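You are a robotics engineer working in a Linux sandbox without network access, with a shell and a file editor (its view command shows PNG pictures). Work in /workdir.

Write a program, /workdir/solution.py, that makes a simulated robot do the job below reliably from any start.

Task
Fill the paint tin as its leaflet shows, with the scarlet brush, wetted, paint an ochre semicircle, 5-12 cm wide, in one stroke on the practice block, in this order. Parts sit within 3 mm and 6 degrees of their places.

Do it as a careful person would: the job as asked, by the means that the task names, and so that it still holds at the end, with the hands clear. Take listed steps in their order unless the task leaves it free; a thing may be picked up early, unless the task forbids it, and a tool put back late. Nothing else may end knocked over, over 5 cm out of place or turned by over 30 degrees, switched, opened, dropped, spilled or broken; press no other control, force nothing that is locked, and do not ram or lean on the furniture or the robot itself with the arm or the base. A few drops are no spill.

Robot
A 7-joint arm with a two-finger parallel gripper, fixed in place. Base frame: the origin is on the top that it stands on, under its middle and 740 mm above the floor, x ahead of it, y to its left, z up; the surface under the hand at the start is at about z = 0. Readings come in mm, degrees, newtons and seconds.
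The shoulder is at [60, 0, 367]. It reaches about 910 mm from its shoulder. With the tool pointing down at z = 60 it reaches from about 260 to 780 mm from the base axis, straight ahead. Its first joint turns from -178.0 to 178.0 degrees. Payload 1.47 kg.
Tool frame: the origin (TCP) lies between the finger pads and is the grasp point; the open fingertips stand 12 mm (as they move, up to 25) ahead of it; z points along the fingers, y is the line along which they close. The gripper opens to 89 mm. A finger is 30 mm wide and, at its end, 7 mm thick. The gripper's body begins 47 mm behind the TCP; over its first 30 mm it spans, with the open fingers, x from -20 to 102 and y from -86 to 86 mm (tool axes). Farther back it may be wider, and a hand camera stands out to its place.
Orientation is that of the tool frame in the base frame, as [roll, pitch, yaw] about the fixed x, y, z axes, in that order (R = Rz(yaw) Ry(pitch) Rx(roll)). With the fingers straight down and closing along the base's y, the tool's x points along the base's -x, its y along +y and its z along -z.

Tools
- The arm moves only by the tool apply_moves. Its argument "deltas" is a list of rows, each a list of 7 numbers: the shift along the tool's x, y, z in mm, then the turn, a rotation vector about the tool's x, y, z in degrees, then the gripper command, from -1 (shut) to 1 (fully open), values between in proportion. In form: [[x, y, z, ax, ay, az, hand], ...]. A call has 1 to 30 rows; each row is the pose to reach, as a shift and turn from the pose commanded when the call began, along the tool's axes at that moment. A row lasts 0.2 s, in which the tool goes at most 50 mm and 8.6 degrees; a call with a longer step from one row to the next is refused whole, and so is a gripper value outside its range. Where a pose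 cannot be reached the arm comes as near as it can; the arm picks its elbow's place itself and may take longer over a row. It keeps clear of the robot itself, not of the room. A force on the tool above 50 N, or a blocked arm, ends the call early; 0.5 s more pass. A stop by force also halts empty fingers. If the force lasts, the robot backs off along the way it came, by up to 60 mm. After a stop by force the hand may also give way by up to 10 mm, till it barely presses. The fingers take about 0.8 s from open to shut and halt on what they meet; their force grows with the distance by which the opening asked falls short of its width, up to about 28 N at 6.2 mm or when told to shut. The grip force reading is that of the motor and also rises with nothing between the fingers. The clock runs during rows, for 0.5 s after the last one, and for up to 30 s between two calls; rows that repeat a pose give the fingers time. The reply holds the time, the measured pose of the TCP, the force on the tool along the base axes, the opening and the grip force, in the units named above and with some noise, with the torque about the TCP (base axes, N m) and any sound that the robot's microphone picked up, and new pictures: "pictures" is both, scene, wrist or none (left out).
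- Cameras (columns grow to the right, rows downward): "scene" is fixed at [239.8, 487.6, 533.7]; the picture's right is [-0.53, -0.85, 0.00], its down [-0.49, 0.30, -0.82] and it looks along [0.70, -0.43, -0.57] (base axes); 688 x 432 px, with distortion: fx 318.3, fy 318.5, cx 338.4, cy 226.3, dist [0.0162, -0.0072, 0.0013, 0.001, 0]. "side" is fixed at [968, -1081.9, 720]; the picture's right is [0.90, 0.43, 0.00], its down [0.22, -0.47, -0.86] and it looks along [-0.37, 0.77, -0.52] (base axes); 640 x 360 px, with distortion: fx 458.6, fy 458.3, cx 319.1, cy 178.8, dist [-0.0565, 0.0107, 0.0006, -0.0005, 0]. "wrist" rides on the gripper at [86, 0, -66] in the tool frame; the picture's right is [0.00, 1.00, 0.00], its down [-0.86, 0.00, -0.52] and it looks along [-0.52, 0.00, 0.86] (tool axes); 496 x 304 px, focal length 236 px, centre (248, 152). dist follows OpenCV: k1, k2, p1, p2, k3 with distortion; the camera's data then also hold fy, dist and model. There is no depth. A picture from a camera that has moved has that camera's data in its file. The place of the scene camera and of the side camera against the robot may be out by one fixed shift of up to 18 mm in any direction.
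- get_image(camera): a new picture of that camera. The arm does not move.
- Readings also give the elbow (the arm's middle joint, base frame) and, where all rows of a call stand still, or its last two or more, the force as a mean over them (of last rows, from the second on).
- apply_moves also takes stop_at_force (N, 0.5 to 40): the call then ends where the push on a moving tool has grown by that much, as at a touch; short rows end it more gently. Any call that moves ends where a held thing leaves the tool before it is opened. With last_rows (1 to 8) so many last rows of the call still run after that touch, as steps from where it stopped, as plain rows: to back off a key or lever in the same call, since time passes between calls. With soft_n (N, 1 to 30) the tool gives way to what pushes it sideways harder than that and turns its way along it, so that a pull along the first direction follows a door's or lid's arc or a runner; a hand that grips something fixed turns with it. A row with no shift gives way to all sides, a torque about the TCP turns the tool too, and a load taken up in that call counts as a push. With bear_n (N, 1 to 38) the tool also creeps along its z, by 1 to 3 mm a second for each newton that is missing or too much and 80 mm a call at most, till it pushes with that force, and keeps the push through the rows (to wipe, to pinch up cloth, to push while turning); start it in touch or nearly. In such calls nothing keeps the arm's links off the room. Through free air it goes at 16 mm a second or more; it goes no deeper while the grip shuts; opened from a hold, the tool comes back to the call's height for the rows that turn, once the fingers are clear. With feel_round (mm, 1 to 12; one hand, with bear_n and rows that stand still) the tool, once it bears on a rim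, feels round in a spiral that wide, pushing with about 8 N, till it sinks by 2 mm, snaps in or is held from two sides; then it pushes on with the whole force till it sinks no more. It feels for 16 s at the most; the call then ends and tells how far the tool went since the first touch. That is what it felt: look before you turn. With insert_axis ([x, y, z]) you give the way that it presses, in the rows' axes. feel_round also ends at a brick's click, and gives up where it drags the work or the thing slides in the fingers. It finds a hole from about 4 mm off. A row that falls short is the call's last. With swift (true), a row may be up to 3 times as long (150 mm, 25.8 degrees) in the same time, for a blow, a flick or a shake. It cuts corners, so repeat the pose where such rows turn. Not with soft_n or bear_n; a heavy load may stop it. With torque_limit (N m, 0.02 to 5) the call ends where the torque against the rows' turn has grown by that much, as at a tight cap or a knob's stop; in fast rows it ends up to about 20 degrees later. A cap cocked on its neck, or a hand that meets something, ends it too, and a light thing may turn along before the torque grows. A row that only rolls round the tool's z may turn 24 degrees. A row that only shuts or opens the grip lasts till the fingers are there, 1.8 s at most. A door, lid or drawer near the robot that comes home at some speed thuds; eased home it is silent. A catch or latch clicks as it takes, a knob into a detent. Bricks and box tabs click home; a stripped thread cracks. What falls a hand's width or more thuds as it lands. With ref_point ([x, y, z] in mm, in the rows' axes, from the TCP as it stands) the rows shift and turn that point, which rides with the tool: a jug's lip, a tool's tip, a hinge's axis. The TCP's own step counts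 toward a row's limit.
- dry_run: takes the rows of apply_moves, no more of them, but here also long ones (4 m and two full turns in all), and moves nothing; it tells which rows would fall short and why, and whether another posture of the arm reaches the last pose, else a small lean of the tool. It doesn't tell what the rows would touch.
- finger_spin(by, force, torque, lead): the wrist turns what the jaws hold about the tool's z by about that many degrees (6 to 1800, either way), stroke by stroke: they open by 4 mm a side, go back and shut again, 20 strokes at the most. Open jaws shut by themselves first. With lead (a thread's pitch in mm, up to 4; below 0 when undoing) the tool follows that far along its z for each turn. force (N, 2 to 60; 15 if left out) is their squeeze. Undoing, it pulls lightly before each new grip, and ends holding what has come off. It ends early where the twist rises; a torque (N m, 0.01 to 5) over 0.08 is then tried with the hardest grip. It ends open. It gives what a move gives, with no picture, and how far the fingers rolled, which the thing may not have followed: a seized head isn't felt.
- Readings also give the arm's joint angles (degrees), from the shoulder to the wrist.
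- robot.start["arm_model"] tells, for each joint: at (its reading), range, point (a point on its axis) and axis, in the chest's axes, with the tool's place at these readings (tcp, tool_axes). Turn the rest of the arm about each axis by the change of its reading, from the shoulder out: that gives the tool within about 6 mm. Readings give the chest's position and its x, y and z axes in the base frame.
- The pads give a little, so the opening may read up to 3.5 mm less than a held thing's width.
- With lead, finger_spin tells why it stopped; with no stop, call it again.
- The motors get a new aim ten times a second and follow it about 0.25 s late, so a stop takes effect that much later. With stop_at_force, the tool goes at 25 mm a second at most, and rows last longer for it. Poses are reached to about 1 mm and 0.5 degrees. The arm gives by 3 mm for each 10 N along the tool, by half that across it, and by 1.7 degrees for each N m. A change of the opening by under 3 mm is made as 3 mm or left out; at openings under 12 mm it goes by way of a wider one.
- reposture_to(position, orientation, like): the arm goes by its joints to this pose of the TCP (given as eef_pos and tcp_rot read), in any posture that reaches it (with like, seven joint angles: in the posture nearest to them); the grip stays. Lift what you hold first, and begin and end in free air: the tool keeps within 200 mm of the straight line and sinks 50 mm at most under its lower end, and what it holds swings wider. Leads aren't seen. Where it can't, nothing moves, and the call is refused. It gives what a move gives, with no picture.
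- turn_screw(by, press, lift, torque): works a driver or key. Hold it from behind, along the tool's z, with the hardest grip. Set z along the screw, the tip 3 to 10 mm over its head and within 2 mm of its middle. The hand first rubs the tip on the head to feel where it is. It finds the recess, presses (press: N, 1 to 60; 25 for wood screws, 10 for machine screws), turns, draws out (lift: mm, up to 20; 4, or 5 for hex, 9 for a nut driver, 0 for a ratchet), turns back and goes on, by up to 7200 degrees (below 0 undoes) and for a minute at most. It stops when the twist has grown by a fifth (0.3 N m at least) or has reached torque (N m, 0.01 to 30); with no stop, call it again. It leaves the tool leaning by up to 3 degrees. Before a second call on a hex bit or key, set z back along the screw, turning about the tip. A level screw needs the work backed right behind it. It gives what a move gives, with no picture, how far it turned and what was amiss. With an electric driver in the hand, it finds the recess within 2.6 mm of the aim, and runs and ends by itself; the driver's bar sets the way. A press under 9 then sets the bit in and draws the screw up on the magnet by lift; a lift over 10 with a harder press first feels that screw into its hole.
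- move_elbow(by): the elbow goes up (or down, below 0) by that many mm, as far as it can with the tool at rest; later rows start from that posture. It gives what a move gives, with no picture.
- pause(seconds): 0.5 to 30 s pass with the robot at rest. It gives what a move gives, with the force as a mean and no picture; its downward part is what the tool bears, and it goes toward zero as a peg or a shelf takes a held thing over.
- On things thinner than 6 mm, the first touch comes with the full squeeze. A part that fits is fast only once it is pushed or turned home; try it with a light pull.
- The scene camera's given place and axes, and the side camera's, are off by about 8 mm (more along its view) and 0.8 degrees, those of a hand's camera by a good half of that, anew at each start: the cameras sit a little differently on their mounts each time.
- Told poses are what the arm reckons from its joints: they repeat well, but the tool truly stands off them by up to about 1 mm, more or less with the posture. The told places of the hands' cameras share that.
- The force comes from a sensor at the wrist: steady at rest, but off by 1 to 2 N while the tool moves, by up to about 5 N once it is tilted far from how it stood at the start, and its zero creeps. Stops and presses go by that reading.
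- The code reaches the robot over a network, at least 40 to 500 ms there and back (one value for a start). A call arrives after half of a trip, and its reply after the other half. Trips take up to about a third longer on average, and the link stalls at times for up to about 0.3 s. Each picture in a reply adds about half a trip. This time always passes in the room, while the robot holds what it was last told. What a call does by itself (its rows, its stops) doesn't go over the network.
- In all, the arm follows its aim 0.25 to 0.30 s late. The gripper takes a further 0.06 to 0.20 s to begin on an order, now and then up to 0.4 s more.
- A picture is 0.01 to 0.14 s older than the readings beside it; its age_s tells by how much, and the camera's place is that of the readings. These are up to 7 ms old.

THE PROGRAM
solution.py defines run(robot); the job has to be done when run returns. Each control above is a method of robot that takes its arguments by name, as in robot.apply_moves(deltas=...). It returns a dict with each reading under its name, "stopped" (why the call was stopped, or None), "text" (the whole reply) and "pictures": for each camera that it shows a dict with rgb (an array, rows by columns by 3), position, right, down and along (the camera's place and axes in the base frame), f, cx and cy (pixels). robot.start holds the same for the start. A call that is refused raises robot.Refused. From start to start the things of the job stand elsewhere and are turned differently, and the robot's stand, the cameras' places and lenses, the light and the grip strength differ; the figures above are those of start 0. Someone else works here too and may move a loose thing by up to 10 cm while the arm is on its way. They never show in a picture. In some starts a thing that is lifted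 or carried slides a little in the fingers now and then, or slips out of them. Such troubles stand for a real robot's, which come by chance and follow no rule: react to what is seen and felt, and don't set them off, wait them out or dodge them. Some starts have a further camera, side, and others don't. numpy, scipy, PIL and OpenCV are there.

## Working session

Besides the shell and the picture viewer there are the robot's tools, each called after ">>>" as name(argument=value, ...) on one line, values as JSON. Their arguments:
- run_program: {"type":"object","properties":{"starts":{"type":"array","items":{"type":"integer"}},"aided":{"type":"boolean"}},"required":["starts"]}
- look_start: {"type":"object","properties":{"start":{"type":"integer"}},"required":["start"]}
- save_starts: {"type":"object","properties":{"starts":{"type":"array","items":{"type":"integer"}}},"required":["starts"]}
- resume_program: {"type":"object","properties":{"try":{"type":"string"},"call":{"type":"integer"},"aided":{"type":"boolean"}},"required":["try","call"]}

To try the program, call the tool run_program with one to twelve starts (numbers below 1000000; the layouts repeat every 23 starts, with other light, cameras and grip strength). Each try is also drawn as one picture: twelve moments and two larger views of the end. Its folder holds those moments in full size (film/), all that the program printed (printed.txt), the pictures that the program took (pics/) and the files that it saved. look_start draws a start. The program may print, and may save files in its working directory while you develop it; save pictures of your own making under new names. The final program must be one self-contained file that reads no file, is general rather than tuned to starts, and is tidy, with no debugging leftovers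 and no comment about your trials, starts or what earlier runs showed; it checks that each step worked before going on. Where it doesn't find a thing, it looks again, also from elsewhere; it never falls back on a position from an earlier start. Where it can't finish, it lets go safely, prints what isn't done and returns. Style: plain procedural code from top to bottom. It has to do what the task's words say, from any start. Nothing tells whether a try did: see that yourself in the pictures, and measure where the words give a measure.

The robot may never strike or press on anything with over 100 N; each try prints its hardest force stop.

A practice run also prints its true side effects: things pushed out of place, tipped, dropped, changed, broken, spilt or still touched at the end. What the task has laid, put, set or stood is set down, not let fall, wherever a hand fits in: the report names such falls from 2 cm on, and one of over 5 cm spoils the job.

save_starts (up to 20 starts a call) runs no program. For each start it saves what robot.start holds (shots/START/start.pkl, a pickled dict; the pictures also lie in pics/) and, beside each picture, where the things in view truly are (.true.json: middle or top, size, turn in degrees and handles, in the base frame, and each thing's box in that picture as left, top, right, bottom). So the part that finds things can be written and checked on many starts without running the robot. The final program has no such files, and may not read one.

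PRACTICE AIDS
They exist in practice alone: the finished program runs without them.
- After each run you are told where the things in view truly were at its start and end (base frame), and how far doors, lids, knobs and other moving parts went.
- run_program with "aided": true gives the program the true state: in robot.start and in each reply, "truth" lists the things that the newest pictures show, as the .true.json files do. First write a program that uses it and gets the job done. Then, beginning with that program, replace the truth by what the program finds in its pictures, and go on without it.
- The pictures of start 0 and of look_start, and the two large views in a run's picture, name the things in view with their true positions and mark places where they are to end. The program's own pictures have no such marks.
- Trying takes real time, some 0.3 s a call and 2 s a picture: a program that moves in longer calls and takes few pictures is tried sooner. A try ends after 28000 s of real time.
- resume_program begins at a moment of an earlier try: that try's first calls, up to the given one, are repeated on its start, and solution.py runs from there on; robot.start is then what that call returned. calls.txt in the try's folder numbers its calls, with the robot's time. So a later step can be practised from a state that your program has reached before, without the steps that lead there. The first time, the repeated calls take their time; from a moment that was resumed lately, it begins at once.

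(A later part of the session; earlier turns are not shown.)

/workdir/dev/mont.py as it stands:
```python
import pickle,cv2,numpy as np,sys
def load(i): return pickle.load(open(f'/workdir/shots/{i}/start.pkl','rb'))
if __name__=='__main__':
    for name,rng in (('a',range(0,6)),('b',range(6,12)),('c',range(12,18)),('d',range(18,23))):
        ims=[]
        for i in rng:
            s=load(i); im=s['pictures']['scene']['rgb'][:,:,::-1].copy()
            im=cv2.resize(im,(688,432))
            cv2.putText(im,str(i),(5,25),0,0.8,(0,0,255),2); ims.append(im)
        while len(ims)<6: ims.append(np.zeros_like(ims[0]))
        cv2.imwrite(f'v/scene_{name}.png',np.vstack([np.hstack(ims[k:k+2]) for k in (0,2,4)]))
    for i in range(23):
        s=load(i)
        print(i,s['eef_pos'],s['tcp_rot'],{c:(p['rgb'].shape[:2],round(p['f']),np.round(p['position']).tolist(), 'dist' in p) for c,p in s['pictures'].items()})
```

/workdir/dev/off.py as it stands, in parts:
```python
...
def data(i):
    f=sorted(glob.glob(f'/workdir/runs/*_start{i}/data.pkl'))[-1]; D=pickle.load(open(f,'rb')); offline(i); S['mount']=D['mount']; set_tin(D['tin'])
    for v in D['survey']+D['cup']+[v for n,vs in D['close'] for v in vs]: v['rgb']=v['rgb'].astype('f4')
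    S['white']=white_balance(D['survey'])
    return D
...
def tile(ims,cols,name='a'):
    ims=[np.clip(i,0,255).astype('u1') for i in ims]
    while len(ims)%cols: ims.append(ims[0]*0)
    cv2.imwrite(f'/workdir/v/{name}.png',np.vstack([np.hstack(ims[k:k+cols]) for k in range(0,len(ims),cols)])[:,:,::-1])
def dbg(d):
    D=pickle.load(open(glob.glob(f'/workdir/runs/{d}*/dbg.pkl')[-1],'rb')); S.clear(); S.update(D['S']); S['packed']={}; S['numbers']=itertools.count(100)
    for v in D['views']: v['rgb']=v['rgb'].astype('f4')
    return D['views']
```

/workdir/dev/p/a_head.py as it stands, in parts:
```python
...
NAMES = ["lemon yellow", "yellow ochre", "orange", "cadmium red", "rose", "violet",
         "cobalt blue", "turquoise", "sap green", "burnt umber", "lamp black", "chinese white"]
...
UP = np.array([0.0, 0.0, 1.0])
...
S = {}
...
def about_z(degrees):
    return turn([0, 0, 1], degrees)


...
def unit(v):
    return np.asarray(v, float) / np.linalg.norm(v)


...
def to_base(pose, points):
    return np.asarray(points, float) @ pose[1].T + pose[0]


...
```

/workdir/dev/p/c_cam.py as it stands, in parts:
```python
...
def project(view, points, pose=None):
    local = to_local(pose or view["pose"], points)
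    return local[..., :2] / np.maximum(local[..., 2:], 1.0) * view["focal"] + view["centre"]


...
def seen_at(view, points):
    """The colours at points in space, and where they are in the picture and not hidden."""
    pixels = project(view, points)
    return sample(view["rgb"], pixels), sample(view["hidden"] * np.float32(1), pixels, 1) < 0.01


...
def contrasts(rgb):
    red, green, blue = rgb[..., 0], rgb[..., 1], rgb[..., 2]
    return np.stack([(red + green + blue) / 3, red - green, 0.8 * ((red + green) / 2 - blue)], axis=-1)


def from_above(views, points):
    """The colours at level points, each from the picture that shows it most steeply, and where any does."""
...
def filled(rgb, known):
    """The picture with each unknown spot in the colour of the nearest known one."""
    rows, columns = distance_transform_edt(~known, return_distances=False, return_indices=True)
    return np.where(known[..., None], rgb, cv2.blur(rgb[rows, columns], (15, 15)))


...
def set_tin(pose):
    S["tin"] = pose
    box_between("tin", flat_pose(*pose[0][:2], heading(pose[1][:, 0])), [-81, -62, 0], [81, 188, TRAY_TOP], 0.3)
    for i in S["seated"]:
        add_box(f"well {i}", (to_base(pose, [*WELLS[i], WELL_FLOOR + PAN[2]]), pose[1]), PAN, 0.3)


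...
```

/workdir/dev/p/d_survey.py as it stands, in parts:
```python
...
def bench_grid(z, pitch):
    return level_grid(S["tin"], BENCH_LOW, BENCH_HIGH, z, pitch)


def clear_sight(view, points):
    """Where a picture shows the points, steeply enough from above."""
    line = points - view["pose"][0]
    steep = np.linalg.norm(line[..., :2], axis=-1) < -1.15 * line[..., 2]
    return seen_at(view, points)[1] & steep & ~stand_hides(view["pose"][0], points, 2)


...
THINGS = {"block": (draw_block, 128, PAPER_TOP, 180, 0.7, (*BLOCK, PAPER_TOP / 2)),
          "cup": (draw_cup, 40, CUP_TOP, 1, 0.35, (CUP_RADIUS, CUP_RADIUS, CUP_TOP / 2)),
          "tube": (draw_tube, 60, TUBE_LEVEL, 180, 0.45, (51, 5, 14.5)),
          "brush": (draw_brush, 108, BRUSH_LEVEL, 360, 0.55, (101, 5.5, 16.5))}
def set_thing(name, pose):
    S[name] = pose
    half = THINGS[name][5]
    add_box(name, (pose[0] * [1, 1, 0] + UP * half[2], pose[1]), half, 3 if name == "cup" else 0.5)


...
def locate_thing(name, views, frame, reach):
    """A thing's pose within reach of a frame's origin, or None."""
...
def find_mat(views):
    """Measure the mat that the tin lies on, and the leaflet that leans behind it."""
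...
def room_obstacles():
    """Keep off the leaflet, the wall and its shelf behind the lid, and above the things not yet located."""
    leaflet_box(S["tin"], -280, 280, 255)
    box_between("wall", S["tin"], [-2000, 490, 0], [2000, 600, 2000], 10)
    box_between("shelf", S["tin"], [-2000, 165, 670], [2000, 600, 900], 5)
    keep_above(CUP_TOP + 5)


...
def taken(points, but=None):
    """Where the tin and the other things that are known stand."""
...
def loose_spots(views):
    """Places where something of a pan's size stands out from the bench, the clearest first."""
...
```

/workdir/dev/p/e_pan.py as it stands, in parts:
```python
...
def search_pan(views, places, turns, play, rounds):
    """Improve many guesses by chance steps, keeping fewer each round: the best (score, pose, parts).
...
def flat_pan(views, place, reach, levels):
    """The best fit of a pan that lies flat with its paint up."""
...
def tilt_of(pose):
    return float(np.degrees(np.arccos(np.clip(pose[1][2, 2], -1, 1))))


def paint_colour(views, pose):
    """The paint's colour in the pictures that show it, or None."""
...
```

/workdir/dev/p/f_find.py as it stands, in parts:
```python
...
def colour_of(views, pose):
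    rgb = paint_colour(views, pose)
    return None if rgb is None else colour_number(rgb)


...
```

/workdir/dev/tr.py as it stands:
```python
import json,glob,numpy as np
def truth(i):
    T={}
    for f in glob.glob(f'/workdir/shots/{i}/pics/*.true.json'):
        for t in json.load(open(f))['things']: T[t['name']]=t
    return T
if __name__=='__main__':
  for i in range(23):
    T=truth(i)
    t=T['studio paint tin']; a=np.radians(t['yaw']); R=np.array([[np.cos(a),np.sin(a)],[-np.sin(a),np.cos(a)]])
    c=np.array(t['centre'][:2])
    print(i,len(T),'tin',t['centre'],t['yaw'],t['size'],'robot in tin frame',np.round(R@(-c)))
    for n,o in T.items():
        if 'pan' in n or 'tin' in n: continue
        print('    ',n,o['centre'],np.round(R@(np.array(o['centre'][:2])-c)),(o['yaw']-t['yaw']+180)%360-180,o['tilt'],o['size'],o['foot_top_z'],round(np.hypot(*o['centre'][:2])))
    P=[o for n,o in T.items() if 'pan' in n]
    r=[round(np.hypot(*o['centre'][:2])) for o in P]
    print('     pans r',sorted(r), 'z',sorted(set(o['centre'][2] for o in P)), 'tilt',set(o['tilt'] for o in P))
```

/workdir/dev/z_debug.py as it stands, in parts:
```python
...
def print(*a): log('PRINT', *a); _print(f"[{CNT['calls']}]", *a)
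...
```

```bash
cd /workdir && sed -n 1,400p dev/p/c_cam.py
```

```text
# ---------------------------------------------------------------- cameras

def make_view(picture):
    axes = Rotation.from_matrix(np.c_[picture["right"], picture["down"], picture["along"]]).as_matrix()
    rgb = np.asarray(picture["rgb"], np.uint8)
    focal = np.array([picture["f"], picture.get("fy", picture["f"])], float)
    centre = np.array([picture["cx"], picture["cy"]], float) - 0.5
    if picture.get("dist") is not None:
        lens = np.array([[focal[0], 0, centre[0]], [0, focal[1], centre[1]], [0, 0, 1]])
        rgb = cv2.undistort(rgb, lens, np.array(picture["dist"], float))
    told = np.array(picture["position"], float), axes
    return {"rgb": rgb.astype(np.float32), "told": told, "pose": told, "focal": focal, "centre": centre,
            "hidden": np.zeros(rgb.shape[:2], np.uint8)}


def mounted(told, mount):
    return to_base(told, mount[:3]), told[1] @ turn(mount[3:], 1)


def hand_view(picture, tool, gap):
    """A wrist picture with the camera's true place, and a mask of what the fingers and their load hide."""
    view = make_view(picture)
    view["pose"] = mounted(view["told"], S["mount"])
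    tip, half = tip_ahead(gap), gap / 2
    parts = [grid_points((-15, 15), (half, half + 7), (tip, tip - 16)),
             grid_points((-15, 15), (half, half + 13), (tip - 16, tip - 45)),
             np.r_[grid_points((-18, 18), (half - 1, half + 18), (tip - 37, tip - 60)),
                   grid_points((-10, 10), (half * 0.72 + 56,), (tip - 70,))]]
    if S["load"] is not None:
        parts.append(np.concatenate([ball[:3] + (ball[3] + 2) * grid_points(*[(-1, 1)] * 3) for ball in S["load"]]))
    for part, side in itertools.product(parts, (1, -1)):
        outline = project(view, to_base(tool, part * [1, side, 1]))
        cv2.fillConvexPoly(view["hidden"], cv2.convexHull(np.round(outline).astype(np.int32)), 1)
    reach = 5 if S["mount"].any() else 29
    view["hidden"] = cv2.dilate(view["hidden"], np.ones((reach, reach), np.uint8))
    return view


def look():
    reply = command("apply_moves", deltas=[[0, 0, 0, 0, 0, 0, S["grip"]]], pictures="wrist")
    return {**hand_view(reply["pictures"]["wrist"], tool_pose(), opening()), "posture": joints()}


def project(view, points, pose=None):
    local = to_local(pose or view["pose"], points)
    return local[..., :2] / np.maximum(local[..., 2:], 1.0) * view["focal"] + view["centre"]


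def sight_line(view, pixel):
    flat = (np.asarray(pixel, float) - view["centre"]) / view["focal"]
    return np.concatenate([flat, np.ones_like(flat[..., :1])], axis=-1) @ view["pose"][1].T


def on_level(view, pixel, z):
    origin, line = view["pose"][0], sight_line(view, pixel)
    return origin + line * (z - origin[2]) / line[..., 2:]


def sample(image, pixels, outside=0):
    """An image's values at pixel positions (an array of any shape whose last axis is column, row)."""
    flat = pixels.reshape(-1, 2).astype(np.float32)
    count = len(flat)
    flat = np.r_[flat, np.zeros((-count % 1024, 2), np.float32)].reshape(-1, 1024, 2)
    values = cv2.remap(image, flat, None, cv2.INTER_LINEAR, borderValue=(outside,) * 4)
    return values.reshape(-1, *image.shape[2:])[:count].reshape(pixels.shape[:-1] + image.shape[2:])


def seen_at(view, points):
    """The colours at points in space, and where they are in the picture and not hidden."""
    pixels = project(view, points)
    return sample(view["rgb"], pixels), sample(view["hidden"] * np.float32(1), pixels, 1) < 0.01


def level_grid(frame, low, high, z, pitch):
    x, y = np.meshgrid(np.arange(low[0], high[0] + 1e-6, pitch), np.arange(low[1], high[1] + 1e-6, pitch))
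    return to_base(frame, np.dstack([x, y, np.full_like(x, z)]))


def look_posture(target, distance, slant=None, aside=0.0):
    """A posture that has the target in the clear part of the picture, seen along about the given direction."""
    slant = -UP if slant is None else unit(slant)
    outward = heading(target - S["shoulder"])
    options = []
    for yaw, tilt in itertools.product(range(-180, 180, 20), (-30, -15, 0, 15, 30, 45, 60)):
        R = hand_down(outward + yaw, tilt)
        line = R @ CAMERA_AXES @ unit([0, -0.08 + aside, 1])
        off = np.degrees(np.arccos(np.clip(line @ slant, -1, 1)))
        options.append((off + 0.15 * abs(tilt), target - distance * line - R @ CAMERA_AT, R))
    best = (np.inf, None)
    for cost, p, R in sorted(options, key=lambda option: option[0]):
        if cost > best[0] - 3:
            break
        q = posture_for(p, R, opening(), load=S["load"], room=12)
        if q is not None and not stand_hides(p + R @ CAMERA_AT, target):
            best = min(best, (cost + 0.35 * effort(q), q), key=lambda option: option[0])
    return best[1]


def stand_hides(eye, points, margin=8.0):
    """Where the robot's own stand lies between the eye and the points."""
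    hidden = np.zeros(np.shape(points)[:-1], bool)
    for name in ("stand", "foot", "column"):
        centre, _, half, _ = S["boxes"][name]
        ends = np.array([centre + side * (half + margin) - points for side in (-1, 1)]) / (eye - points + 1e-9)
        hidden |= np.maximum(ends.min(axis=0).max(axis=-1), 0) < np.minimum(ends.max(axis=0).min(axis=-1), 1)
    return hidden


def look_at(target, distance, slant=None, aside=0.0):
    for farther in (0, 40, 90, 160):
        q = look_posture(np.asarray(target, float), distance + farther, slant, aside)
        if q is not None:
            travel(q)
            return look()
    raise Trouble("no place to look from")


def contrasts(rgb):
    red, green, blue = rgb[..., 0], rgb[..., 1], rgb[..., 2]
    return np.stack([(red + green + blue) / 3, red - green, 0.8 * ((red + green) / 2 - blue)], axis=-1)


def from_above(views, points):
    """The colours at level points, each from the picture that shows it most steeply, and where any does."""
    rgb, nearest = np.zeros(points.shape, np.float32), np.full(points.shape[:-1], np.inf)
    for view in views:
        colour, visible = seen_at(view, points)
        aside = np.linalg.norm((points - view["pose"][0])[..., :2], axis=-1)
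        better = visible & (aside < nearest) & ~stand_hides(view["pose"][0], points, 2)
        rgb[better], nearest[better] = colour[better], aside[better]
    return rgb, np.isfinite(nearest)


def filled(rgb, known):
    """The picture with each unknown spot in the colour of the nearest known one."""
    rows, columns = distance_transform_edt(~known, return_distances=False, return_indices=True)
    return np.where(known[..., None], rgb, cv2.blur(rgb[rows, columns], (15, 15)))


def best_matches(views, draw, radius, z, frame, reach, pitch, yaws, count=1, skip=None):
    """Where a flat drawing fits the pictures best: a list of (score, pose), best first.

    draw(x, y) gives the drawing's colours at points of its own frame, with NaN outside it.
    """
    radius, reach = np.ceil(np.array([radius, reach]) / pitch) * pitch
    x, y = np.meshgrid(*[np.arange(-radius, radius + pitch / 2, pitch)] * 2)
    points = level_grid(frame, (-reach - radius,) * 2, (reach + radius,) * 2, z, pitch)
    rgb, visible = from_above(views, points)
    if skip is not None:
        visible &= ~skip(points)
    if not visible.any():
        return [(0.0, frame)]
    rgb = filled(rgb, visible)
    image = contrasts(rgb).astype(np.float32)
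    scores = []
    for yaw in yaws:
        c, s = np.cos(np.radians(yaw)), np.sin(np.radians(yaw))
        drawing = contrasts(draw(c * x + s * y, c * y - s * x))
        inside = np.isfinite(drawing[..., 0]).astype(np.float32)
        drawing = np.nan_to_num(drawing - np.nanmean(drawing, axis=(0, 1))).astype(np.float32)
        sums = [cv2.matchTemplate(image[..., k], inside, cv2.TM_CCORR) for k in range(3)]
        spread = cv2.matchTemplate((image ** 2).sum(axis=2), inside, cv2.TM_CCORR)
        spread = np.maximum(spread - sum(v ** 2 for v in sums) / inside.sum(), 0) + 150 * inside.sum()
        scores.append(cv2.matchTemplate(image, drawing, cv2.TM_CCORR) / np.sqrt(spread * (drawing ** 2).sum()))
    scores, found = np.array(scores), []
    for _ in range(count):
        k, row, column = np.unravel_index(scores.argmax(), scores.shape)
        place = to_base(frame, [column * pitch - reach, row * pitch - reach, 0]) * [1, 1, 0]
        found.append((float(scores[k, row, column]), (place, frame[1] @ about_z(yaws[k]))))
        near = int(80 / pitch)
        scores[:, max(0, row - near):row + near, max(0, column - near):column + near] = -1
    return found


def painted(x, layers):
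    """A drawing made of (where, colour) layers, the last on top."""
    rgb = np.full(x.shape + (3,), np.nan)
    for where, colour in layers:
        rgb[where] = colour
    return rgb


def within(x, y, centre, half):
    return (np.abs(x - centre[0]) < half[0]) & (np.abs(y - centre[1]) < half[1])


def find_edges(view, points, normals, reach, strength=12.0):
    """Search across each point for the step from bright to dark: (found, pixel, normal in the picture)."""
    steps = np.arange(-reach - 1.5, reach + 1.51, 0.15)
    lines = points[:, None] + normals[:, None] * steps[:, None]
    rgb, visible = seen_at(view, lines)
    fall = -gaussian_filter1d(rgb.mean(axis=2), 3, axis=1, order=1) / 0.15
    fall[:, :8] = fall[:, -8:] = 0
    pixel = project(view, lines[np.arange(len(points)), fall.argmax(axis=1)])
    along = project(view, points + np.cross(normals, UP)) - project(view, points)
    across = np.c_[-along[:, 1], along[:, 0]] / np.linalg.norm(along, axis=1, keepdims=True)
    return visible.all(axis=1) & (fall.max(axis=1) > strength), pixel, across


def rectangle_outline(half, z, count=22):
    points, normals = [], []
    for axis, side in itertools.product((0, 1), (-1, 1)):
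        for t in np.linspace(-0.9, 0.9, count):
            normal = np.eye(3)[axis] * side
            points.append(normal * half[axis] + np.eye(3)[1 - axis] * half[1 - axis] * t + UP * z)
            normals.append(normal)
    return np.array(points), np.array(normals)


# ---------------------------------------------------------------- the tin

def draw_tin(x, y):
    """The open tin from above, about the middle of its hinge, with the pans that are in it."""
    patches = [((0, 62), (94, 136), MAT_GREY), ((0, 62), (82, 125), (35, 38, 50)), ((0, 0), TRAY, (235, 235, 232)),
               ((0, 124), (75, 56), (215, 215, 205)), (GROOVE, (52, 6), (175, 175, 172))]
    for i in range(12):
        patches += [(SWATCHES[i], (9, 16), COLOURS[i]), (WELLS[i], (9, 14), COLOURS[i] if i in S["seated"] else 190)]
    return painted(x, [(within(x, y + 62, centre, half), colour) for centre, half, colour in patches])


def match_tin(view, frame, reach, pitch, yaws, count=1):
    found = best_matches([view], draw_tin, 160, 18, frame, reach, pitch, yaws, count)
    return [(score, (to_base(pose, [0, -62, 0]), pose[1])) for score, pose in found]


def tin_marks(view, tin, reach):
    """The tray's edges and the middles of the lid's colour patches, as found in a picture."""
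    points, normals = rectangle_outline(TRAY, TRAY_TOP)
    found, pixel, across = find_edges(view, to_base(tin, points), normals @ tin[1].T, reach)
    marks = [(points[found], pixel[found], across[found])]
    for swatch in SWATCHES[:WHITE]:
        patch = level_grid(tin, swatch[:2] - [11.5, 19], swatch[:2] + [11.5, 19], CHART_TOP, 0.5)
        rgb, visible = seen_at(view, patch)
        pale = rgb.min(axis=2)
        high, low = np.percentile(pale, (92, 55))
        if visible.all() and high - low > 25:
            weight = np.clip(2 * (high - pale) / (high - low) - 0.5, 0, 1)[..., None]
            middle = project(view, (patch * weight).sum(axis=(0, 1)) / weight.sum())
            marks.append(([swatch] * 2, [middle] * 2, 1.5 * np.eye(2)))
    return [np.concatenate(column) for column in zip(*marks)]


def mark_errors(view, marks, pose, camera=None):
    points, pixel, across = marks
    return ((project(view, to_base(pose, points), camera) - pixel) * across).sum(axis=1)


def fit_flat(view, pose, find_marks, reaches, height_play):
    """Refine a level pose on one picture: (pose, marks), or None where too little of it fits."""
    x = np.array([*pose[0][:2], heading(pose[1][:, 0]), 0.0])
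    for reach in reaches:
        marks = find_marks(view, flat_pose(*x), reach)
        if len(marks[0]) < 20:
            return None
        fit = least_squares(lambda v: np.r_[mark_errors(view, marks, flat_pose(*v)), v[3] / height_play],
                            x, loss="cauchy", f_scale=max(0.5, reach / 5))
        x = fit.x
    good = np.abs(mark_errors(view, marks, flat_pose(*x))) < 1.2
    grip_on_pose = np.linalg.eigvalsh(fit.jac[:, :3].T @ fit.jac[:, :3])[0]
    if good.sum() < 20 or good.mean() < 0.7 or grip_on_pose < 2:
        return None
    return flat_pose(*x), [column[good] for column in marks]


def tin_in_view(view, guess, reach=40, yaws=range(-12, 13, 4)):
    hinge = to_base(guess, [0, 62, 0]) * [1, 1, 0], guess[1]
    for score, pose in match_tin(view, hinge, reach, 2.5, list(yaws)):
        if score > 0.45:
            return fit_flat(view, pose, tin_marks, (7, 4, 2, 2), 0.5 if S["mount"].any() else 20)
    return None


def set_tin(pose):
    S["tin"] = pose
    box_between("tin", flat_pose(*pose[0][:2], heading(pose[1][:, 0])), [-81, -62, 0], [81, 188, TRAY_TOP], 0.3)
    for i in S["seated"]:
        add_box(f"well {i}", (to_base(pose, [*WELLS[i], WELL_FLOOR + PAN[2]]), pose[1]), PAN, 0.3)


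def guess_tin(views):
    """Likely places of the tin from pictures taken far off, best first."""
    found = []
    for view in views:
        found += match_tin(view, flat_pose(150, 100, 0), 750, 6, list(range(0, 360, 8)), 2)
    found = [(score, pose) for score, pose in found if 200 < np.linalg.norm(pose[0]) < 850]
    support = [sum(s for s, other in found if np.linalg.norm(other[0] - pose[0]) < 50) + score
               for score, pose in found if score > 0.4]
    poses = [pose for score, pose in found if score > 0.4]
    return [poses[k] for k in np.argsort(support)[::-1]]


def find_tin():
    """Look for the tin with the hand's camera, first where the start's pictures suggest."""
    pictures = S["robot"].start["pictures"]
    views = [hand_view(p, tool_pose(), opening()) if name == "wrist" else make_view(p)
             for name, p in pictures.items()]
    bearing = heading(tool_pose()[0] - S["shoulder"])
    bearings = [heading(pose[0] - S["shoulder"]) for pose in guess_tin(views)[:2]]
    for bearing in bearings + [bearing + k for k in (0, 45, -45, 90, -90)]:
        p = S["shoulder"] * [1, 1, 0] + about_z(bearing) @ [370, 0, 300]
        q = posture_for(p, hand_down(bearing, 35), opening())
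        if q is None:
            continue
        travel(q)
        view = look()
        for guess in guess_tin([view]):
            fit = tin_in_view(view, guess)
            if fit is not None:
                return fit[0]
    raise Trouble("the paint tin was not found")


def calibrate(tin):
    """Work out how the hand's camera sits on its mount, from pictures of the tin from all round."""
    shots = []
    for yaw, tilt, distance, aside in ((0, 0, 230, 0.45), (0, 0, 230, 0), (180, 0, 230, -0.45), (180, 0, 230, 0),
                                       (-90, 25, 280, 0.5), (-90, 25, 280, -0.5), (90, 25, 220, 0), (-90, -5, 190, 0),
                                       (45, 25, 250, 0), (135, 25, 250, 0), (-30, 25, 230, 0), (-150, 25, 230, 0)):
        R = hand_down(heading(tin[1][:, 0]) + yaw, tilt)
        p = to_base(tin, [0, 40, 18]) - R @ (CAMERA_AT + distance * CAMERA_AXES @ unit([aside, -0.1, 1]))
        q = posture_for(p, R, opening(), room=15)
        if q is not None and len(shots) < 8:
            shots.append(q)
    views = []
    for q in sorted(shots, key=lambda q: q[6]):
        travel(q)
        views.append(look())
    return fit_mount(views, tin)


def fit_mount(views, tin):
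    def errors(x):
        seen = [mark_errors(view, marks, flat_pose(*x[6:]), mounted(view["told"], x[:6])) for view, marks in fits]
        return np.concatenate(seen + [x[:3] / 10, x[3:6], x[9:] * 2])

    fits = [(view, fit[1]) for view in views for fit in [tin_in_view(view, tin)] if fit is not None]
    if len(fits) < 4:
        raise Trouble("too few clear pictures of the tin")
    x = np.array([0] * 6 + [*tin[0][:2], heading(tin[1][:, 0]), 0])
    for _ in range(3):
        x = least_squares(errors, x, loss="cauchy", f_scale=0.5).x
        fits = [(view, tin_marks({**view, "pose": mounted(view["told"], x[:6])}, flat_pose(*x[6:]), 2))
                for view in views]
    if np.median(np.abs(errors(x))) > 0.5:
        raise Trouble("the pictures of the tin do not agree")
    S["mount"] = x[:6]
    return flat_pose(*x[6:])


def find_tin_again():
    for slant in (None, S["tin"][1] @ [0, 0.5, -1]):
        view = look_at(to_base(S["tin"], [0, 50, TRAY_TOP]), 300, slant)
        fit = tin_in_view(view, S["tin"], 130, range(-44, 45, 4))
        if fit is not None:
            return set_tin(fit[0])
    return set_tin(find_tin())


def check_tin(view):
    """Measure the tin anew on a close picture; if it is not where it was, find it again and say so."""
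    fit = fit_flat(view, S["tin"], tin_marks, (4, 2, 2), 0.5)
    if fit is None or np.linalg.norm(fit[0][0] - S["tin"][0]) > 5:
        find_tin_again()
        return False
    set_tin(fit[0])
    return True
```

```bash
cd /workdir && awk -F'[][ ]' '$2>311 && $2<=352' runs/020_start18/log.txt | cut -c1-170 | head -30; grep -E "bearings|sits|tin True" runs/020_start18/log.txt | head -5 | cut -c1-170; python3 - <<'E'
exec(open('/workdir/dev/off.py').read())
V=dbg('020_start18')
def crop(v,p,h=45):
    u=project(v,p).round().astype(int); im=cv2.copyMakeBorder(v['rgb'],h,h,h,h,0)
    return cv2.resize(im[u[1]:u[1]+2*h,u[0]:u[0]+2*h],(330,330),interpolation=cv2.INTER_CUBIC)
for n in (72,78,81): print(n,V[n]['truth']['studio paint tin'])
ims=[]
for n,name in ((73,'rose whole pan'),(76,'rose whole pan'),(77,'cadmium red whole pan'),(80,'cadmium red whole pan')):
    ims.append(crop(V[n],np.array(V[n]['truth'][name]['centre'],float)))
for n in (72,78,81,82):
    ims.append(crop(V[n],to_base(V[n]['tin'],[0,25,21]),70))
tile(ims,4)
E
```

```text
[313 t639] tin True [505.2 238.1  -0.8] -0.1 v81
[315 t646]   down err(tool) [-0.7  0.1 -9.9] rot [-0.1 -0.1 -0. ] stopped
[315 t646] touch_down TROUBLE the thing slipped out of the fingers
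[315 t646] PRINT Trying again: the thing slipped out of the fingers
[318 t650] turning None 92 ([0.0, 80.0, 0.0, 8.0, 3.0], 50.0, np.float64(44.0), np.float64(7.6), array([ 16.,  27.,  -1., 126.,  -4.,  39., -16.]))
[321 t656] check_pan None v82 -177.2 | rose whole pan d[-1.7 -0.2  0.3] tilt 90 yaw 34.0
[323 t660]   down err(tool) [-0.7 -0.1 -7.5] rot [0.1 0.4 0. ] stopped
[323 t660] take TROUBLE the fingers met something on the way down
[331 t679] examine [ -40.2 -140.    10.5] v85 (None, 93, -134) | rose whole pan d[-2.   0.2  0.4] tilt 90 yaw 34.0
[331 t679] PRINT Trying again: the fingers met something on the way down
[333 t683] turning None 93 ([0.0, 80.0, 0.0, 8.0, 2.2], 50.0, np.float64(44.0), np.float64(7.9), array([ 18.,  27.,  -2., 126.,  -6.,  39., -13.]))
[336 t690] check_pan None v86 -133.8 | rose whole pan d[-2.   0.2  0.4] tilt 90 yaw 34.0
[338 t694]   down err(tool) [-1.4  0.  -8.2] rot [-0.1 -0.1 -0. ] stopped
[338 t694] take TROUBLE the fingers met something on the way down
[346 t713] examine [ -39.9 -140.4   10.4] v89 (None, 93, -141) | rose whole pan d[-2.   0.1  0.6] tilt 90 yaw 34.0
[346 t713] PRINT Trying again: the fingers met something on the way down
[348 t717] turning None 93 ([0.0, 80.0, 0.0, 8.0, 3.0], 50.0, np.float64(44.0), np.float64(7.6), array([ 17.,  27.,  -1., 126.,  -6.,  39., -13.]))
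[351 t722] check_pan None v90 -141.3 | rose whole pan d[-2.   0.1  0.6] tilt 90 yaw 34.0
[154 t322] bearings [-1.6 -4.3 -1.7  0.2  0.1  0.4] [array([206., -10.]), array([150., 140.]), array([-202.5,  151. ]), array([276.5,  90. ])]
[167 t346] tin True [505.4 238.2  -0.6] -0.69 v55
[172 t357] tin True [506.5 238.4  -0.7] -0.49 v56
[172 t357] sits 0 True [ 1. -0.  0.] | lemon yellow w d[-1.3 -0.9  1.2] tilt 0 yaw 179.0
[221 t455] tin True [506.8 238.1  -0.6] -0.23 v68
72 {'name': 'studio paint tin', 'centre': [505.0, 238.0, 17.0], 'size': [160.0, 122.0, 9.0], 'yaw': 0.0, 'tilt': 0, 'foot_top_z': [12.0, 21.0]}
78 {'name': 'studio paint tin', 'centre': [505.0, 238.0, 17.0], 'size': [160.0, 122.0, 9.0], 'yaw': 0.0, 'tilt': 0, 'foot_top_z': [12.0, 21.0]}
81 {'name': 'studio paint tin', 'centre': [504.0, 238.0, 17.0], 'size': [160.0, 122.0, 9.0], 'yaw': 0.0, 'tilt': 0, 'foot_top_z': [12.0, 21.0]}Traceback (most recent call last):
  File "<stdin>", line 11, in <module>
  File "<stdin>", line 5, in crop
cv2.error: OpenCV(4.12.0) /io/opencv/modules/imgproc/src/resize.cpp:4208: error: (-215:Assertion failed) !ssize.empty() in function 'resize'
```

View /workdir/v/a.png

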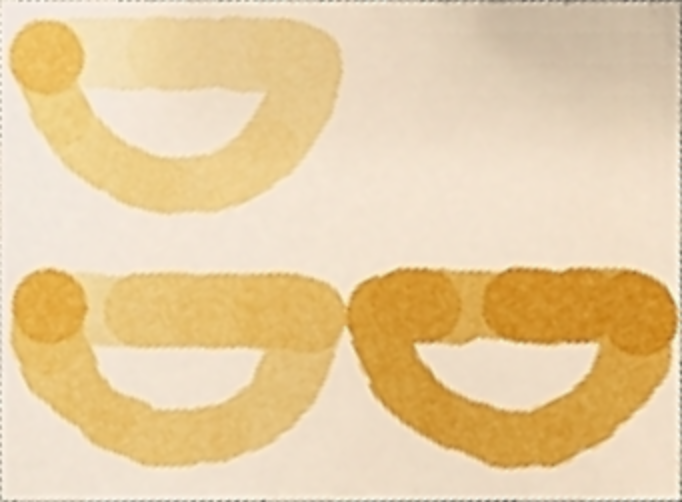

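```bash
cd /workdir && python3 - <<'E'
exec(open('/workdir/dev/off.py').read())
V=dbg('020_start18')
print([(p['colour'],p['pose'][0].round().tolist(),round(tilt_of(p['pose']))) for p in S['pans']])
print({k[:8]:t['centre'] for k,t in V[82]['truth'].items() if 'pan' in k})
def crop(v,p,h=45):
    u=project(v,p).round().astype(int); im=cv2.copyMakeBorder(v['rgb'],h,h,h,h,0)
    return cv2.resize(im[u[1]:u[1]+2*h,u[0]:u[0]+2*h],(330,330),interpolation=cv2.INTER_CUBIC)
ims=[]
for n,name in ((73,'rose whole pan'),(76,'rose whole pan'),(82,'rose whole pan'),(86,'rose whole pan')):
    ims.append(crop(V[n],np.array(V[n]['truth'][name]['centre'],float),60))
for n in (72,78,81):
    ims.append(crop(V[n],to_base(V[n]['tin'],[0,25,21]),70))
tile(ims,4)
E
```

```text
[(7, [354.0, -44.0, 6.0], 0), (6, [111.0, 343.0, 18.0], 0), (8, [673.0, 99.0, 5.0], 0), (11, [330.0, 352.0, 18.0], 0), (5, [337.0, 213.0, 18.0], 0), (10, [212.0, 156.0, 18.0], 0), (None, [465.0, 98.0, 9.0], 93)]
{'lemon ye': [447.0, 279.0, 22.0], 'yellow o': [470.0, 280.0, 22.0], 'orange w': [494.0, 281.0, 22.0], 'cadmium ': [518.0, 282.0, 22.0], 'rose who': [463.0, 98.0, 10.0], 'violet w': [336.0, 213.0, 18.0], 'cobalt b': [110.0, 341.0, 18.0], 'turquois': [352.0, -43.0, 6.0], 'sap gree': [671.0, 99.0, 6.0], 'burnt um': [462.0, 129.0, 6.0], 'lamp bla': [211.0, 155.0, 18.0], 'chinese ': [329.0, 351.0, 18.0]}
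```

View /workdir/v/a.png

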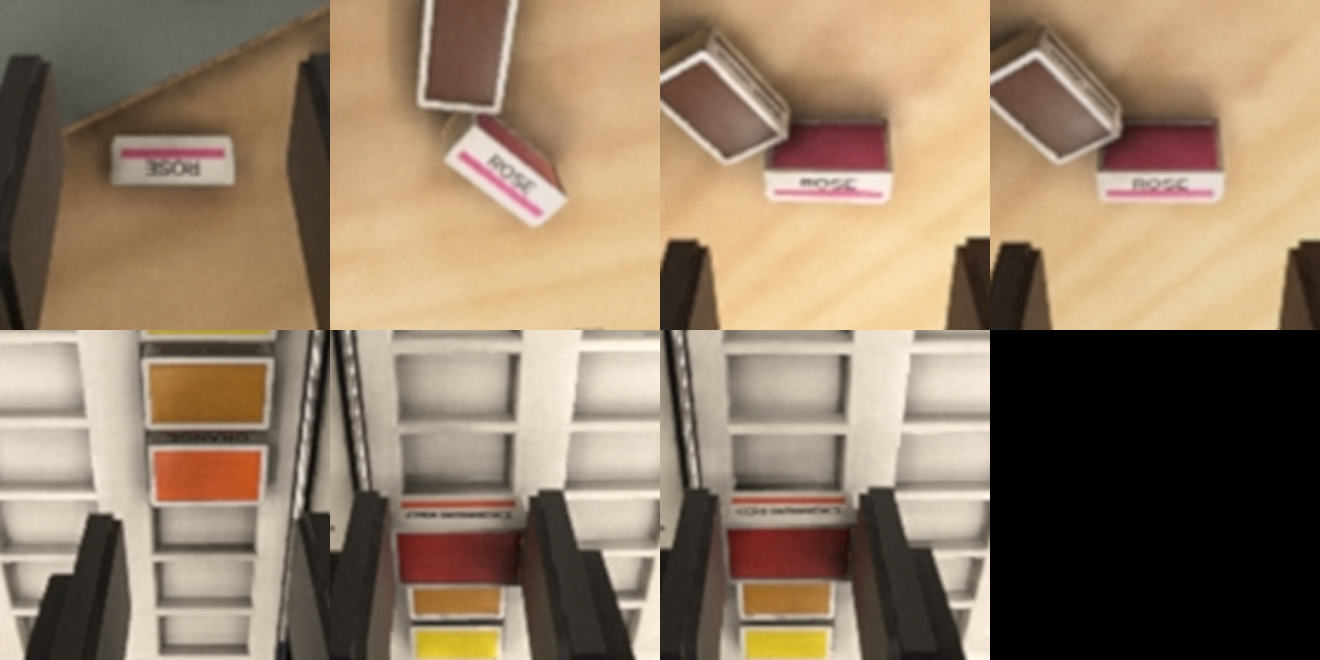

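```bash
cd /workdir
grep -E "examine" runs/020_start18/log.txt | awk -F'[][ ]' '$2<=154' | cut -c1-120; python3 - <<'E'
exec(open('/workdir/dev/off.py').read())
V=dbg('020_start18')
print([(k,v['call']) for k,v in enumerate(V[:26])])
E
```

```text
[59 t130] examine [-232.5  -44.5   14. ] v20 (0, 0, 37) | lemon yellow w d[-1.4 -0.8  0.5] tilt 0 yaw 37.0
[62 t136] examine [-372.   38.   14.] v21 (3, 0, 65) | cadmium red wh d[-0.8 -1.1  0.5] tilt 0 yaw 65.0
[70 t154] examine [-153.  -281.5   14. ] v24 (7, 0, 45) | turquoise whol d[-1.7  0.6  0.5] tilt 0 yaw -135.0
[75 t164] examine [-370.5  -17.5   14. ] v25 (1, 0, 88) | yellow ochre w d[-1.1 -0.6  0.5] tilt 0 yaw -92.0
[82 t180] examine [-397.5  102.5   14. ] v28 (6, 0, 4) | cobalt blue wh d[-1.  -1.5  0.5] tilt 0 yaw -176.0
[84 t185] examine [-120.  134.   14.] v29 (2, 0, 55) | orange whole p d[-1.6 -0.4  0.5] tilt 0 yaw 55.0
[87 t191] examine [ 168. -139.   14.] v30 (8, 0, 16) | sap green whol d[-2.  -0.2  0.5] tilt 0 yaw 16.0
[98 t215] examine [-175.5  114.5   14. ] v34 (11, 0, 67) | chinese white  d[-1.3 -0.7  0.5] tilt 0 yaw -114.0
[100 t218] examine [-169.5  -23.5   14. ] v35 (5, 0, 5) | violet whole p d[-1.3 -0.4  0.5] tilt 0 yaw -174.0
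[107 t233] examine [-103.5 -103.    14. ] v38 (3, 92, 86) | rose whole pan d[-2.1  0.2  0.5] tilt 90 yaw 65.0
[111 t242] examine [163.5 246.5  14. ] v39 None 
[120 t260] examine [-289.5  -86.5   14. ] v42 (10, 0, 85) | lamp black who d[-1.5 -0.7  0.5] tilt 0 yaw 84.0
[123 t267] examine [-394.5  231.5   14. ] v43 None 
[125 t271] examine [-159.   243.5   14. ] v44 None 
[127 t274] examine [-253.5  242.    14. ] v45 None 
[129 t277] examine [-225.   243.5   14. ] v46 None 
[134 t287] examine [394.5 -80.5  14. ] v47 None 
[136 t290] examine [355.5 242.   14. ] v48 None 
[139 t297] examine [-10.5 243.5  14. ] v49 None 
[141 t300] examine [ 36.  243.5  14. ] v50 None 
[143 t303] examine [249.  71.  14.] v51 None 
[148 t312] examine [-333.   240.5   14. ] v52 None 
[154 t322] examine [352.5 -89.5  14. ] v53 None 
[(0, 3), (1, 7), (2, 9), (3, 11), (4, 13), (5, 15), (6, 17), (7, 20), (8, 23), (9, 25), (10, 28), (11, 32), (12, 35), (13, 38), (14, 41), (15, 44), (16, 48), (17, 52), (18, 55), (19, 57), (20, 59), (21, 62), (22, 66), (23, 68), (24, 70), (25, 75)]
```

```bash
cd /workdir && cat > dev/t26.py <<'E'
exec(open('/workdir/dev/off.py').read())
def strength(views):
    global peaks_of
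    old=peaks_of; out={}
    def grab(s,p,l): out['s']=cv2.GaussianBlur(s,(0,0),4.5); out['p']=p; return old(s,p,l)
    peaks_of=grab; spots=loose_spots(views); peaks_of=old
    return out['s'],out['p'],spots
if __name__=='__main__':
    V=dbg('020_start18'); S['seated']=set(); set_tin(V[12]['tin'])
    views=V[9:20]; s,p,spots=strength(views)
    rgb,_=from_above(views,p)
    d=np.linalg.norm(p[...,:2]-[465,131],axis=2); print(s[d<12].max())
    tile([rgb[::-1],np.dstack([s[::-1]*6]*3)],2)
E
python3 dev/t26.py
```

```text
26.509905372951017
```

View /workdir/v/a.png

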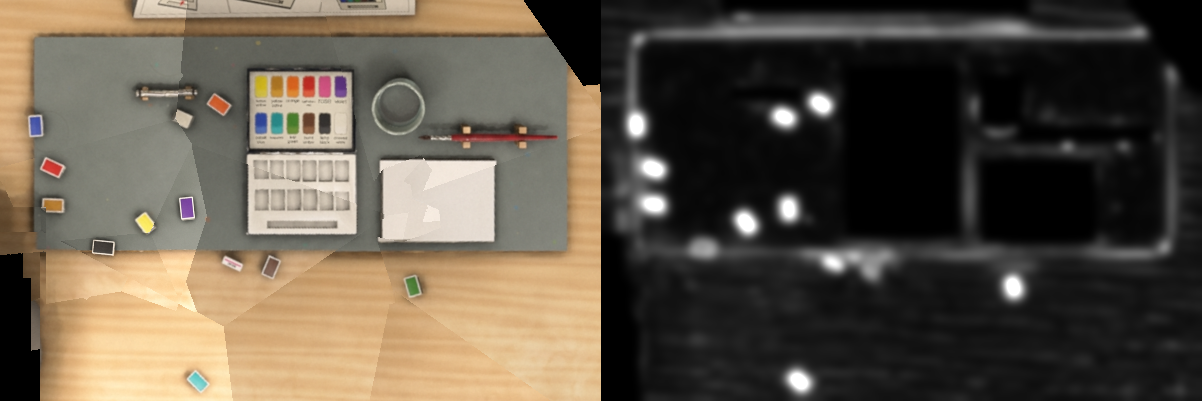

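```bash
cd /workdir && cat > dev/t27.py <<'E'
__name__='x'; exec(open('/workdir/dev/t26.py').read())
old_spots=loose_spots
def standing_out(rgb):
    changes = []
    for line in (np.ones((1, LINE), np.uint8), np.ones((LINE, 1), np.uint8)):
        ground = [cv2.morphologyEx(cv2.morphologyEx(rgb, first, line), second, line)
                  for first, second in itertools.permutations((cv2.MORPH_OPEN, cv2.MORPH_CLOSE))]
        change = contrasts(rgb - (ground[0] + ground[1]) / 2)
        change[..., 0] *= np.where(change[..., 0] > 0, 1.0, DARK)
        changes.append(np.linalg.norm(change, axis=2))
    return np.minimum(*changes)
def new_loose(views):
    points = bench_grid(14, 1.5)
    free = ~taken(points)
    total, weights = np.zeros(free.shape), np.full(free.shape, 1e-6)
    for view in views:
        clear = clear_sight(view, points) & free
        if clear.any():
            weight = clear * np.exp(-(np.linalg.norm((points - view["pose"][0])[..., :2], axis=2) / 130) ** 2)
            total += weight * np.minimum(standing_out(filled(seen_at(view, points)[0], clear)), 70)
            weights += weight
    return peaks_of(total / weights, points, 8)
def cases():
    for i in (2,4,6,12,14,16,18,20,22):
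        D=data(i); views=D['survey']; room_obstacles(); find_mat(views)
        for n in THINGS: set_thing(n,locate_thing(n,views,(S['tin'][0]*[1,1,0],S['tin'][1]),450))
        yield i,views
    for d,i in (('013',16),('019_start1',1),('019_start20',20),('020_start14',14),('020_start18',18)):
        V=dbg(d); k=[n for n,v in enumerate(V) if v['tin'] is not None and abs(v['pose'][0][2]-300)<45 and n>7 and n<26]
        k=[n for j,n in enumerate(k) if n==k[0]+j]; views=[V[n] for n in range(k[0],k[-1]+1)]; S['seated']=set(); set_tin(views[0]['tin'])
        for n in THINGS: set_thing(n,locate_thing(n,views,(S['tin'][0]*[1,1,0],S['tin'][1]),450) or S[n])
        yield i,views
import os
if not os.path.exists('/tmp/cases.pkl'):
    pickle.dump([(i,[{**{k:x for k,x in v.items() if k in ('pose','focal','centre','hidden')},'rgb':v['rgb'].astype('u1')} for v in vs],pickle.dumps({k:x for k,x in S.items() if k not in ('now','numbers','robot')})) for i,vs in cases()],open('/tmp/cases.pkl','wb'))
for i,views,st in pickle.load(open('/tmp/cases.pkl','rb')):
    S.clear(); S.update(pickle.loads(st)); views=[{**v,'rgb':v['rgb'].astype('f4')} for v in views]
    T=truth(i); P=np.array([T[n+' whole pan']['centre'][:2] for n in NAMES]); out=[]
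    for loose_spots,LINE,DARK in ((old_spots,0,0),(new_loose,41,0.4),(new_loose,41,0.7)):
        s,p,spots=strength(views); sp=np.array(spots)[:,:2]; val=np.array([s[np.linalg.norm(p[...,:2]-q,axis=2)<0.5].max() for q in sp])
        d=np.linalg.norm(sp[:,None]-P,axis=2); hit=d.min(axis=1)<14
        out.append(f"miss {np.nonzero(d.min(axis=0)>14)[0].tolist()} low {val[hit].min():.0f}({d[hit][val[hit].argmin()].argmin()}) false {val[~hit][:3].round()} off {d.min(axis=1)[hit].max():.0f}")
    print(i,len(views),' | '.join(out))
E
timeout 570 python3 dev/t27.py
```

```text
Traceback (most recent call last):
  File "/workdir/dev/t27.py", line 35, in <module>
    pickle.dump([(i,[{**{k:x for k,x in v.items() if k in ('pose','focal','centre','hidden')},'rgb':v['rgb'].astype('u1')} for v in vs],pickle.dumps({k:x for k,x in S.items() if k not in ('now','numbers','robot')})) for i,vs in cases()],open('/tmp/cases.pkl','wb'))
                                                                                                                                                                                                                                    ~~~~~^^
  File "/workdir/dev/t27.py", line 25, in cases
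    D=data(i); views=D['survey']; room_obstacles(); find_mat(views)
  File "<string>", line 13, in data
IndexError: list index out of range
```

```bash
cd /workdir && ls runs/*/data.pkl runs/*/dbg.pkl; rm -f /tmp/cases.pkl; sed -i 's/(2,4,6,12,14,16,18,20,22)/(2,4,6,14,16,18,20,22)/' dev/t27.py; timeout 570 python3 dev/t27.py 2>&1 | tail -20 | cut -c1-220
```

```text
runs/011_start2/data.pkl
runs/012_start14/data.pkl
runs/012_start16/data.pkl
runs/012_start18/data.pkl
runs/012_start20/data.pkl
runs/012_start22/data.pkl
runs/012_start4/data.pkl
runs/012_start6/data.pkl
runs/013_start16/dbg.pkl
runs/014_start12/dbg.pkl
runs/014_start9/dbg.pkl
runs/015_start9/dbg.pkl
runs/016_start9/dbg.pkl
runs/017_start9/dbg.pkl
runs/018_start9/dbg.pkl
runs/019_start1/dbg.pkl
runs/019_start20/dbg.pkl
runs/020_start14/dbg.pkl
runs/020_start18/dbg.pkl
runs/021_start9/dbg.pkl
runs/022_start12/dbg.pkl
runs/023_start14/dbg.pkl
runs/024_start14/dbg.pkl
runs/025_start14/dbg.pkl
runs/026_start14/dbg.pkl
runs/027_start14/dbg.pkl
2 7 miss [] low 39(10) false [32. 31. 31.] off 9 | miss [] low 32(10) false [9. 9. 9.] off 9 | miss [] low 37(9) false [10. 10.  9.] off 8
4 11 miss [] low 37(10) false [31. 30. 25.] off 8 | miss [] low 30(10) false [12. 12. 10.] off 8 | miss [] low 42(10) false [12. 12. 11.] off 6
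6 9 miss [] low 25(10) false [29. 28. 27.] off 5 | miss [] low 23(10) false [21. 16. 10.] off 5 | miss [] low 34(1) false [22. 16. 12.] off 9
14 9 miss [] low 39(9) false [32. 25. 23.] off 7 | miss [] low 33(9) false [9. 8.] off 5 | miss [] low 41(2) false [10.  9.  8.] off 4
16 10 miss [] low 41(9) false [31. 30. 29.] off 4 | miss [] low 34(10) false [11. 11.  9.] off 4 | miss [] low 48(9) false [12. 12.  9.] off 5
18 9 miss [] low 24(10) false [28. 28. 27.] off 7 | miss [] low 17(10) false [15. 13. 12.] off 6 | miss [] low 24(9) false [16. 13. 13.] off 5
20 12 miss [] low 44(9) false [36. 29. 29.] off 4 | miss [] low 37(11) false [23. 12. 11.] off 5 | miss [] low 38(11) false [24. 12. 12.] off 5
22 10 miss [] low 31(1) false [26. 26. 25.] off 4 | miss [] low 26(9) false [14. 12.] off 3 | miss [] low 34(9) false [15. 13.  9.] off 5
16 9 miss [] low 38(9) false [32. 32. 28.] off 5 | miss [] low 31(10) false [11. 11. 10.] off 5 | miss [] low 44(9) false [12. 11. 11.] off 4
1 10 miss [] low 31(9) false [30. 30. 28.] off 7 | miss [] low 26(9) false [16. 15. 14.] off 7 | miss [] low 36(9) false [16. 16. 15.] off 7
20 12 miss [] low 44(9) false [37. 28. 28.] off 3 | miss [] low 38(11) false [23. 12. 11.] off 6 | miss [] low 39(11) false [24. 13. 13.] off 6
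14 12 miss [] low 40(9) false [26. 24. 23.] off 3 | miss [] low 29(10) false [11. 10. 10.] off 4 | miss [] low 40(2) false [12. 11. 11.] off 5
18 10 miss [9] low 26(10) false [23. 23. 23.] off 6 | miss [] low 20(10) false [16. 13. 12.] off 5 | miss [] low 28(10) false [17. 13. 12.] off 5
```

```bash
cd /workdir && awk -F'[][ ]' '$2>=172 && $2<=184' runs/020_start18/log.txt | cut -c1-170; python3 - <<'E'
exec(open('/workdir/dev/off.py').read())
V=dbg('020_start18'); ims=[]
for n in (57,61,65):
    v=V[n]; c=np.array(v['truth']['yellow ochre whole pan']['centre'],float)+[1.5,1.5,-0.5]
    sc,pose,_=flat_pan([v],c,4.8,[12]); print(n,v['call'],round(sc),pose[0]-c,paint_colour([v],pose),colour_of([v],pose),S['white'])
    u=project(v,c).round().astype(int); ims.append(cv2.resize(cv2.copyMakeBorder(v['rgb'],60,60,60,60,0)[u[1]:u[1]+120,u[0]:u[0]+120],(300,300)))
tile(ims,3)
E
```

```text
[172 t357] tin True [506.5 238.4  -0.7] -0.49 v56
[172 t357] sits 0 True [ 1. -0.  0.] | lemon yellow w d[-1.3 -0.9  1.2] tilt 0 yaw 179.0
[172 t357] turning 1 0 ([0.0, -40.0, 0.0, -12.0, 2.2], -40.0, np.float64(44.0), np.float64(9.2), array([ 78.,  25.,  -1., 134.,  -7.,  60.,  -4.]))
[184 t379] examine [-368.2  -21.    18.2] v60 (1, 0, 88) | yellow ochre w d[-1.5 -1.4  0.5] tilt 0 yaw -92.0
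[184 t379] check_pan TROUBLE the pan is no longer as it was
[184 t379] PRINT Trying again: the pan is no longer as it was
57 178 18 [-0.69  1.75  0.  ] None None [1.08 1.01 0.91]
61 189 22 [-0.76  0.11  0.  ] None None [1.08 1.01 0.91]
65 200 44 [-0.62  1.57  0.  ] None None [1.08 1.01 0.91]
```

View /workdir/v/a.png

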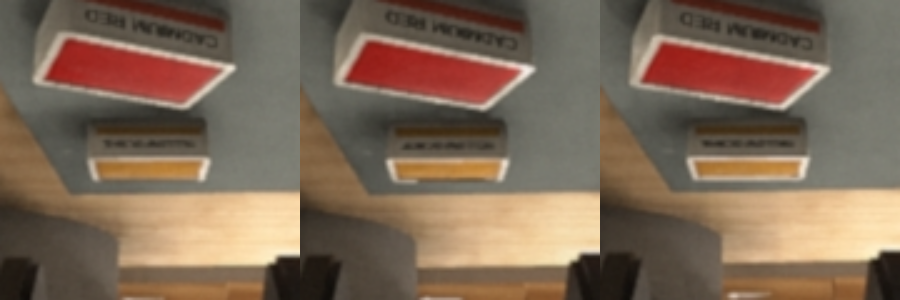

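```bash
cd /workdir && python3 - <<'E'
exec(open('/workdir/dev/off.py').read())
V=dbg('020_start18')
for n,m in ((57,25),(61,60),(65,64)):
    v=V[n]; c=np.array(v['truth']['yellow ochre whole pan']['centre'],float)+[1.5,1.5,-0.5]; R=about_z(88); foot=c-UP*5.5
    print(n,round(unit(v['pose'][0]-c)[2],2),end=' ')
    for sh in ([0,0,0],[0,0,0],[1,1,0],[-1,1,0],[0,25,0],[25,0,0]):
        for play in ([1,1,0.3,2,2,2],):
            sc,seen,_=search_pan([v], foot[None]+sh, R[None], np.array(play), [(1, 80, 0.6)] * 4)
            sc2,seen2,_=search_pan([v], foot[None]+sh, R[None], np.array(play), [(1, 80, 1),(1,80,0.6),(1,80,0.4),(1,80,0.25),(1,1,0.2)])
            print(round(sc),round(sc2),(seen2[0]-c-sh).round(1),end=' | ')
    print()
E
```

```text
57 0.33 17 23 [-1.   2.2  0.8] | 16 21 [-0.8  1.2  0.2] | 14 23 [-2.2  0.4  0.5] | 15 27 [ 0.3 -1.2  0. ] | 13 15 [-1.9 -1.6  1.9] | -11 -10 [ 2.1 -0.9  0.3] | 
61 0.33 17 33 [-1.  -0.8  0.4] | 18 36 [-0.8 -1.9  0. ] | 17 31 [-1.8 -0.4  0.8] | 19 30 [ 0.  -0.3  0.8] | 6 19 [-0.8 -3.5  1.6] | -11 -12 [ 1.2 -0.1  0.6] | 
65 0.32 31 44 [-0.6  1.1 -0.1] | 33 47 [-0.5  0.8 -0.2] | 32 43 [-1.5  1.6  0.4] | 31 48 [ 0.4 -1.1 -0.4] | 13 16 [ 1.5 -1.3  2.1] | -11 -11 [ 1.4  1.3 -0.3] | 
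```

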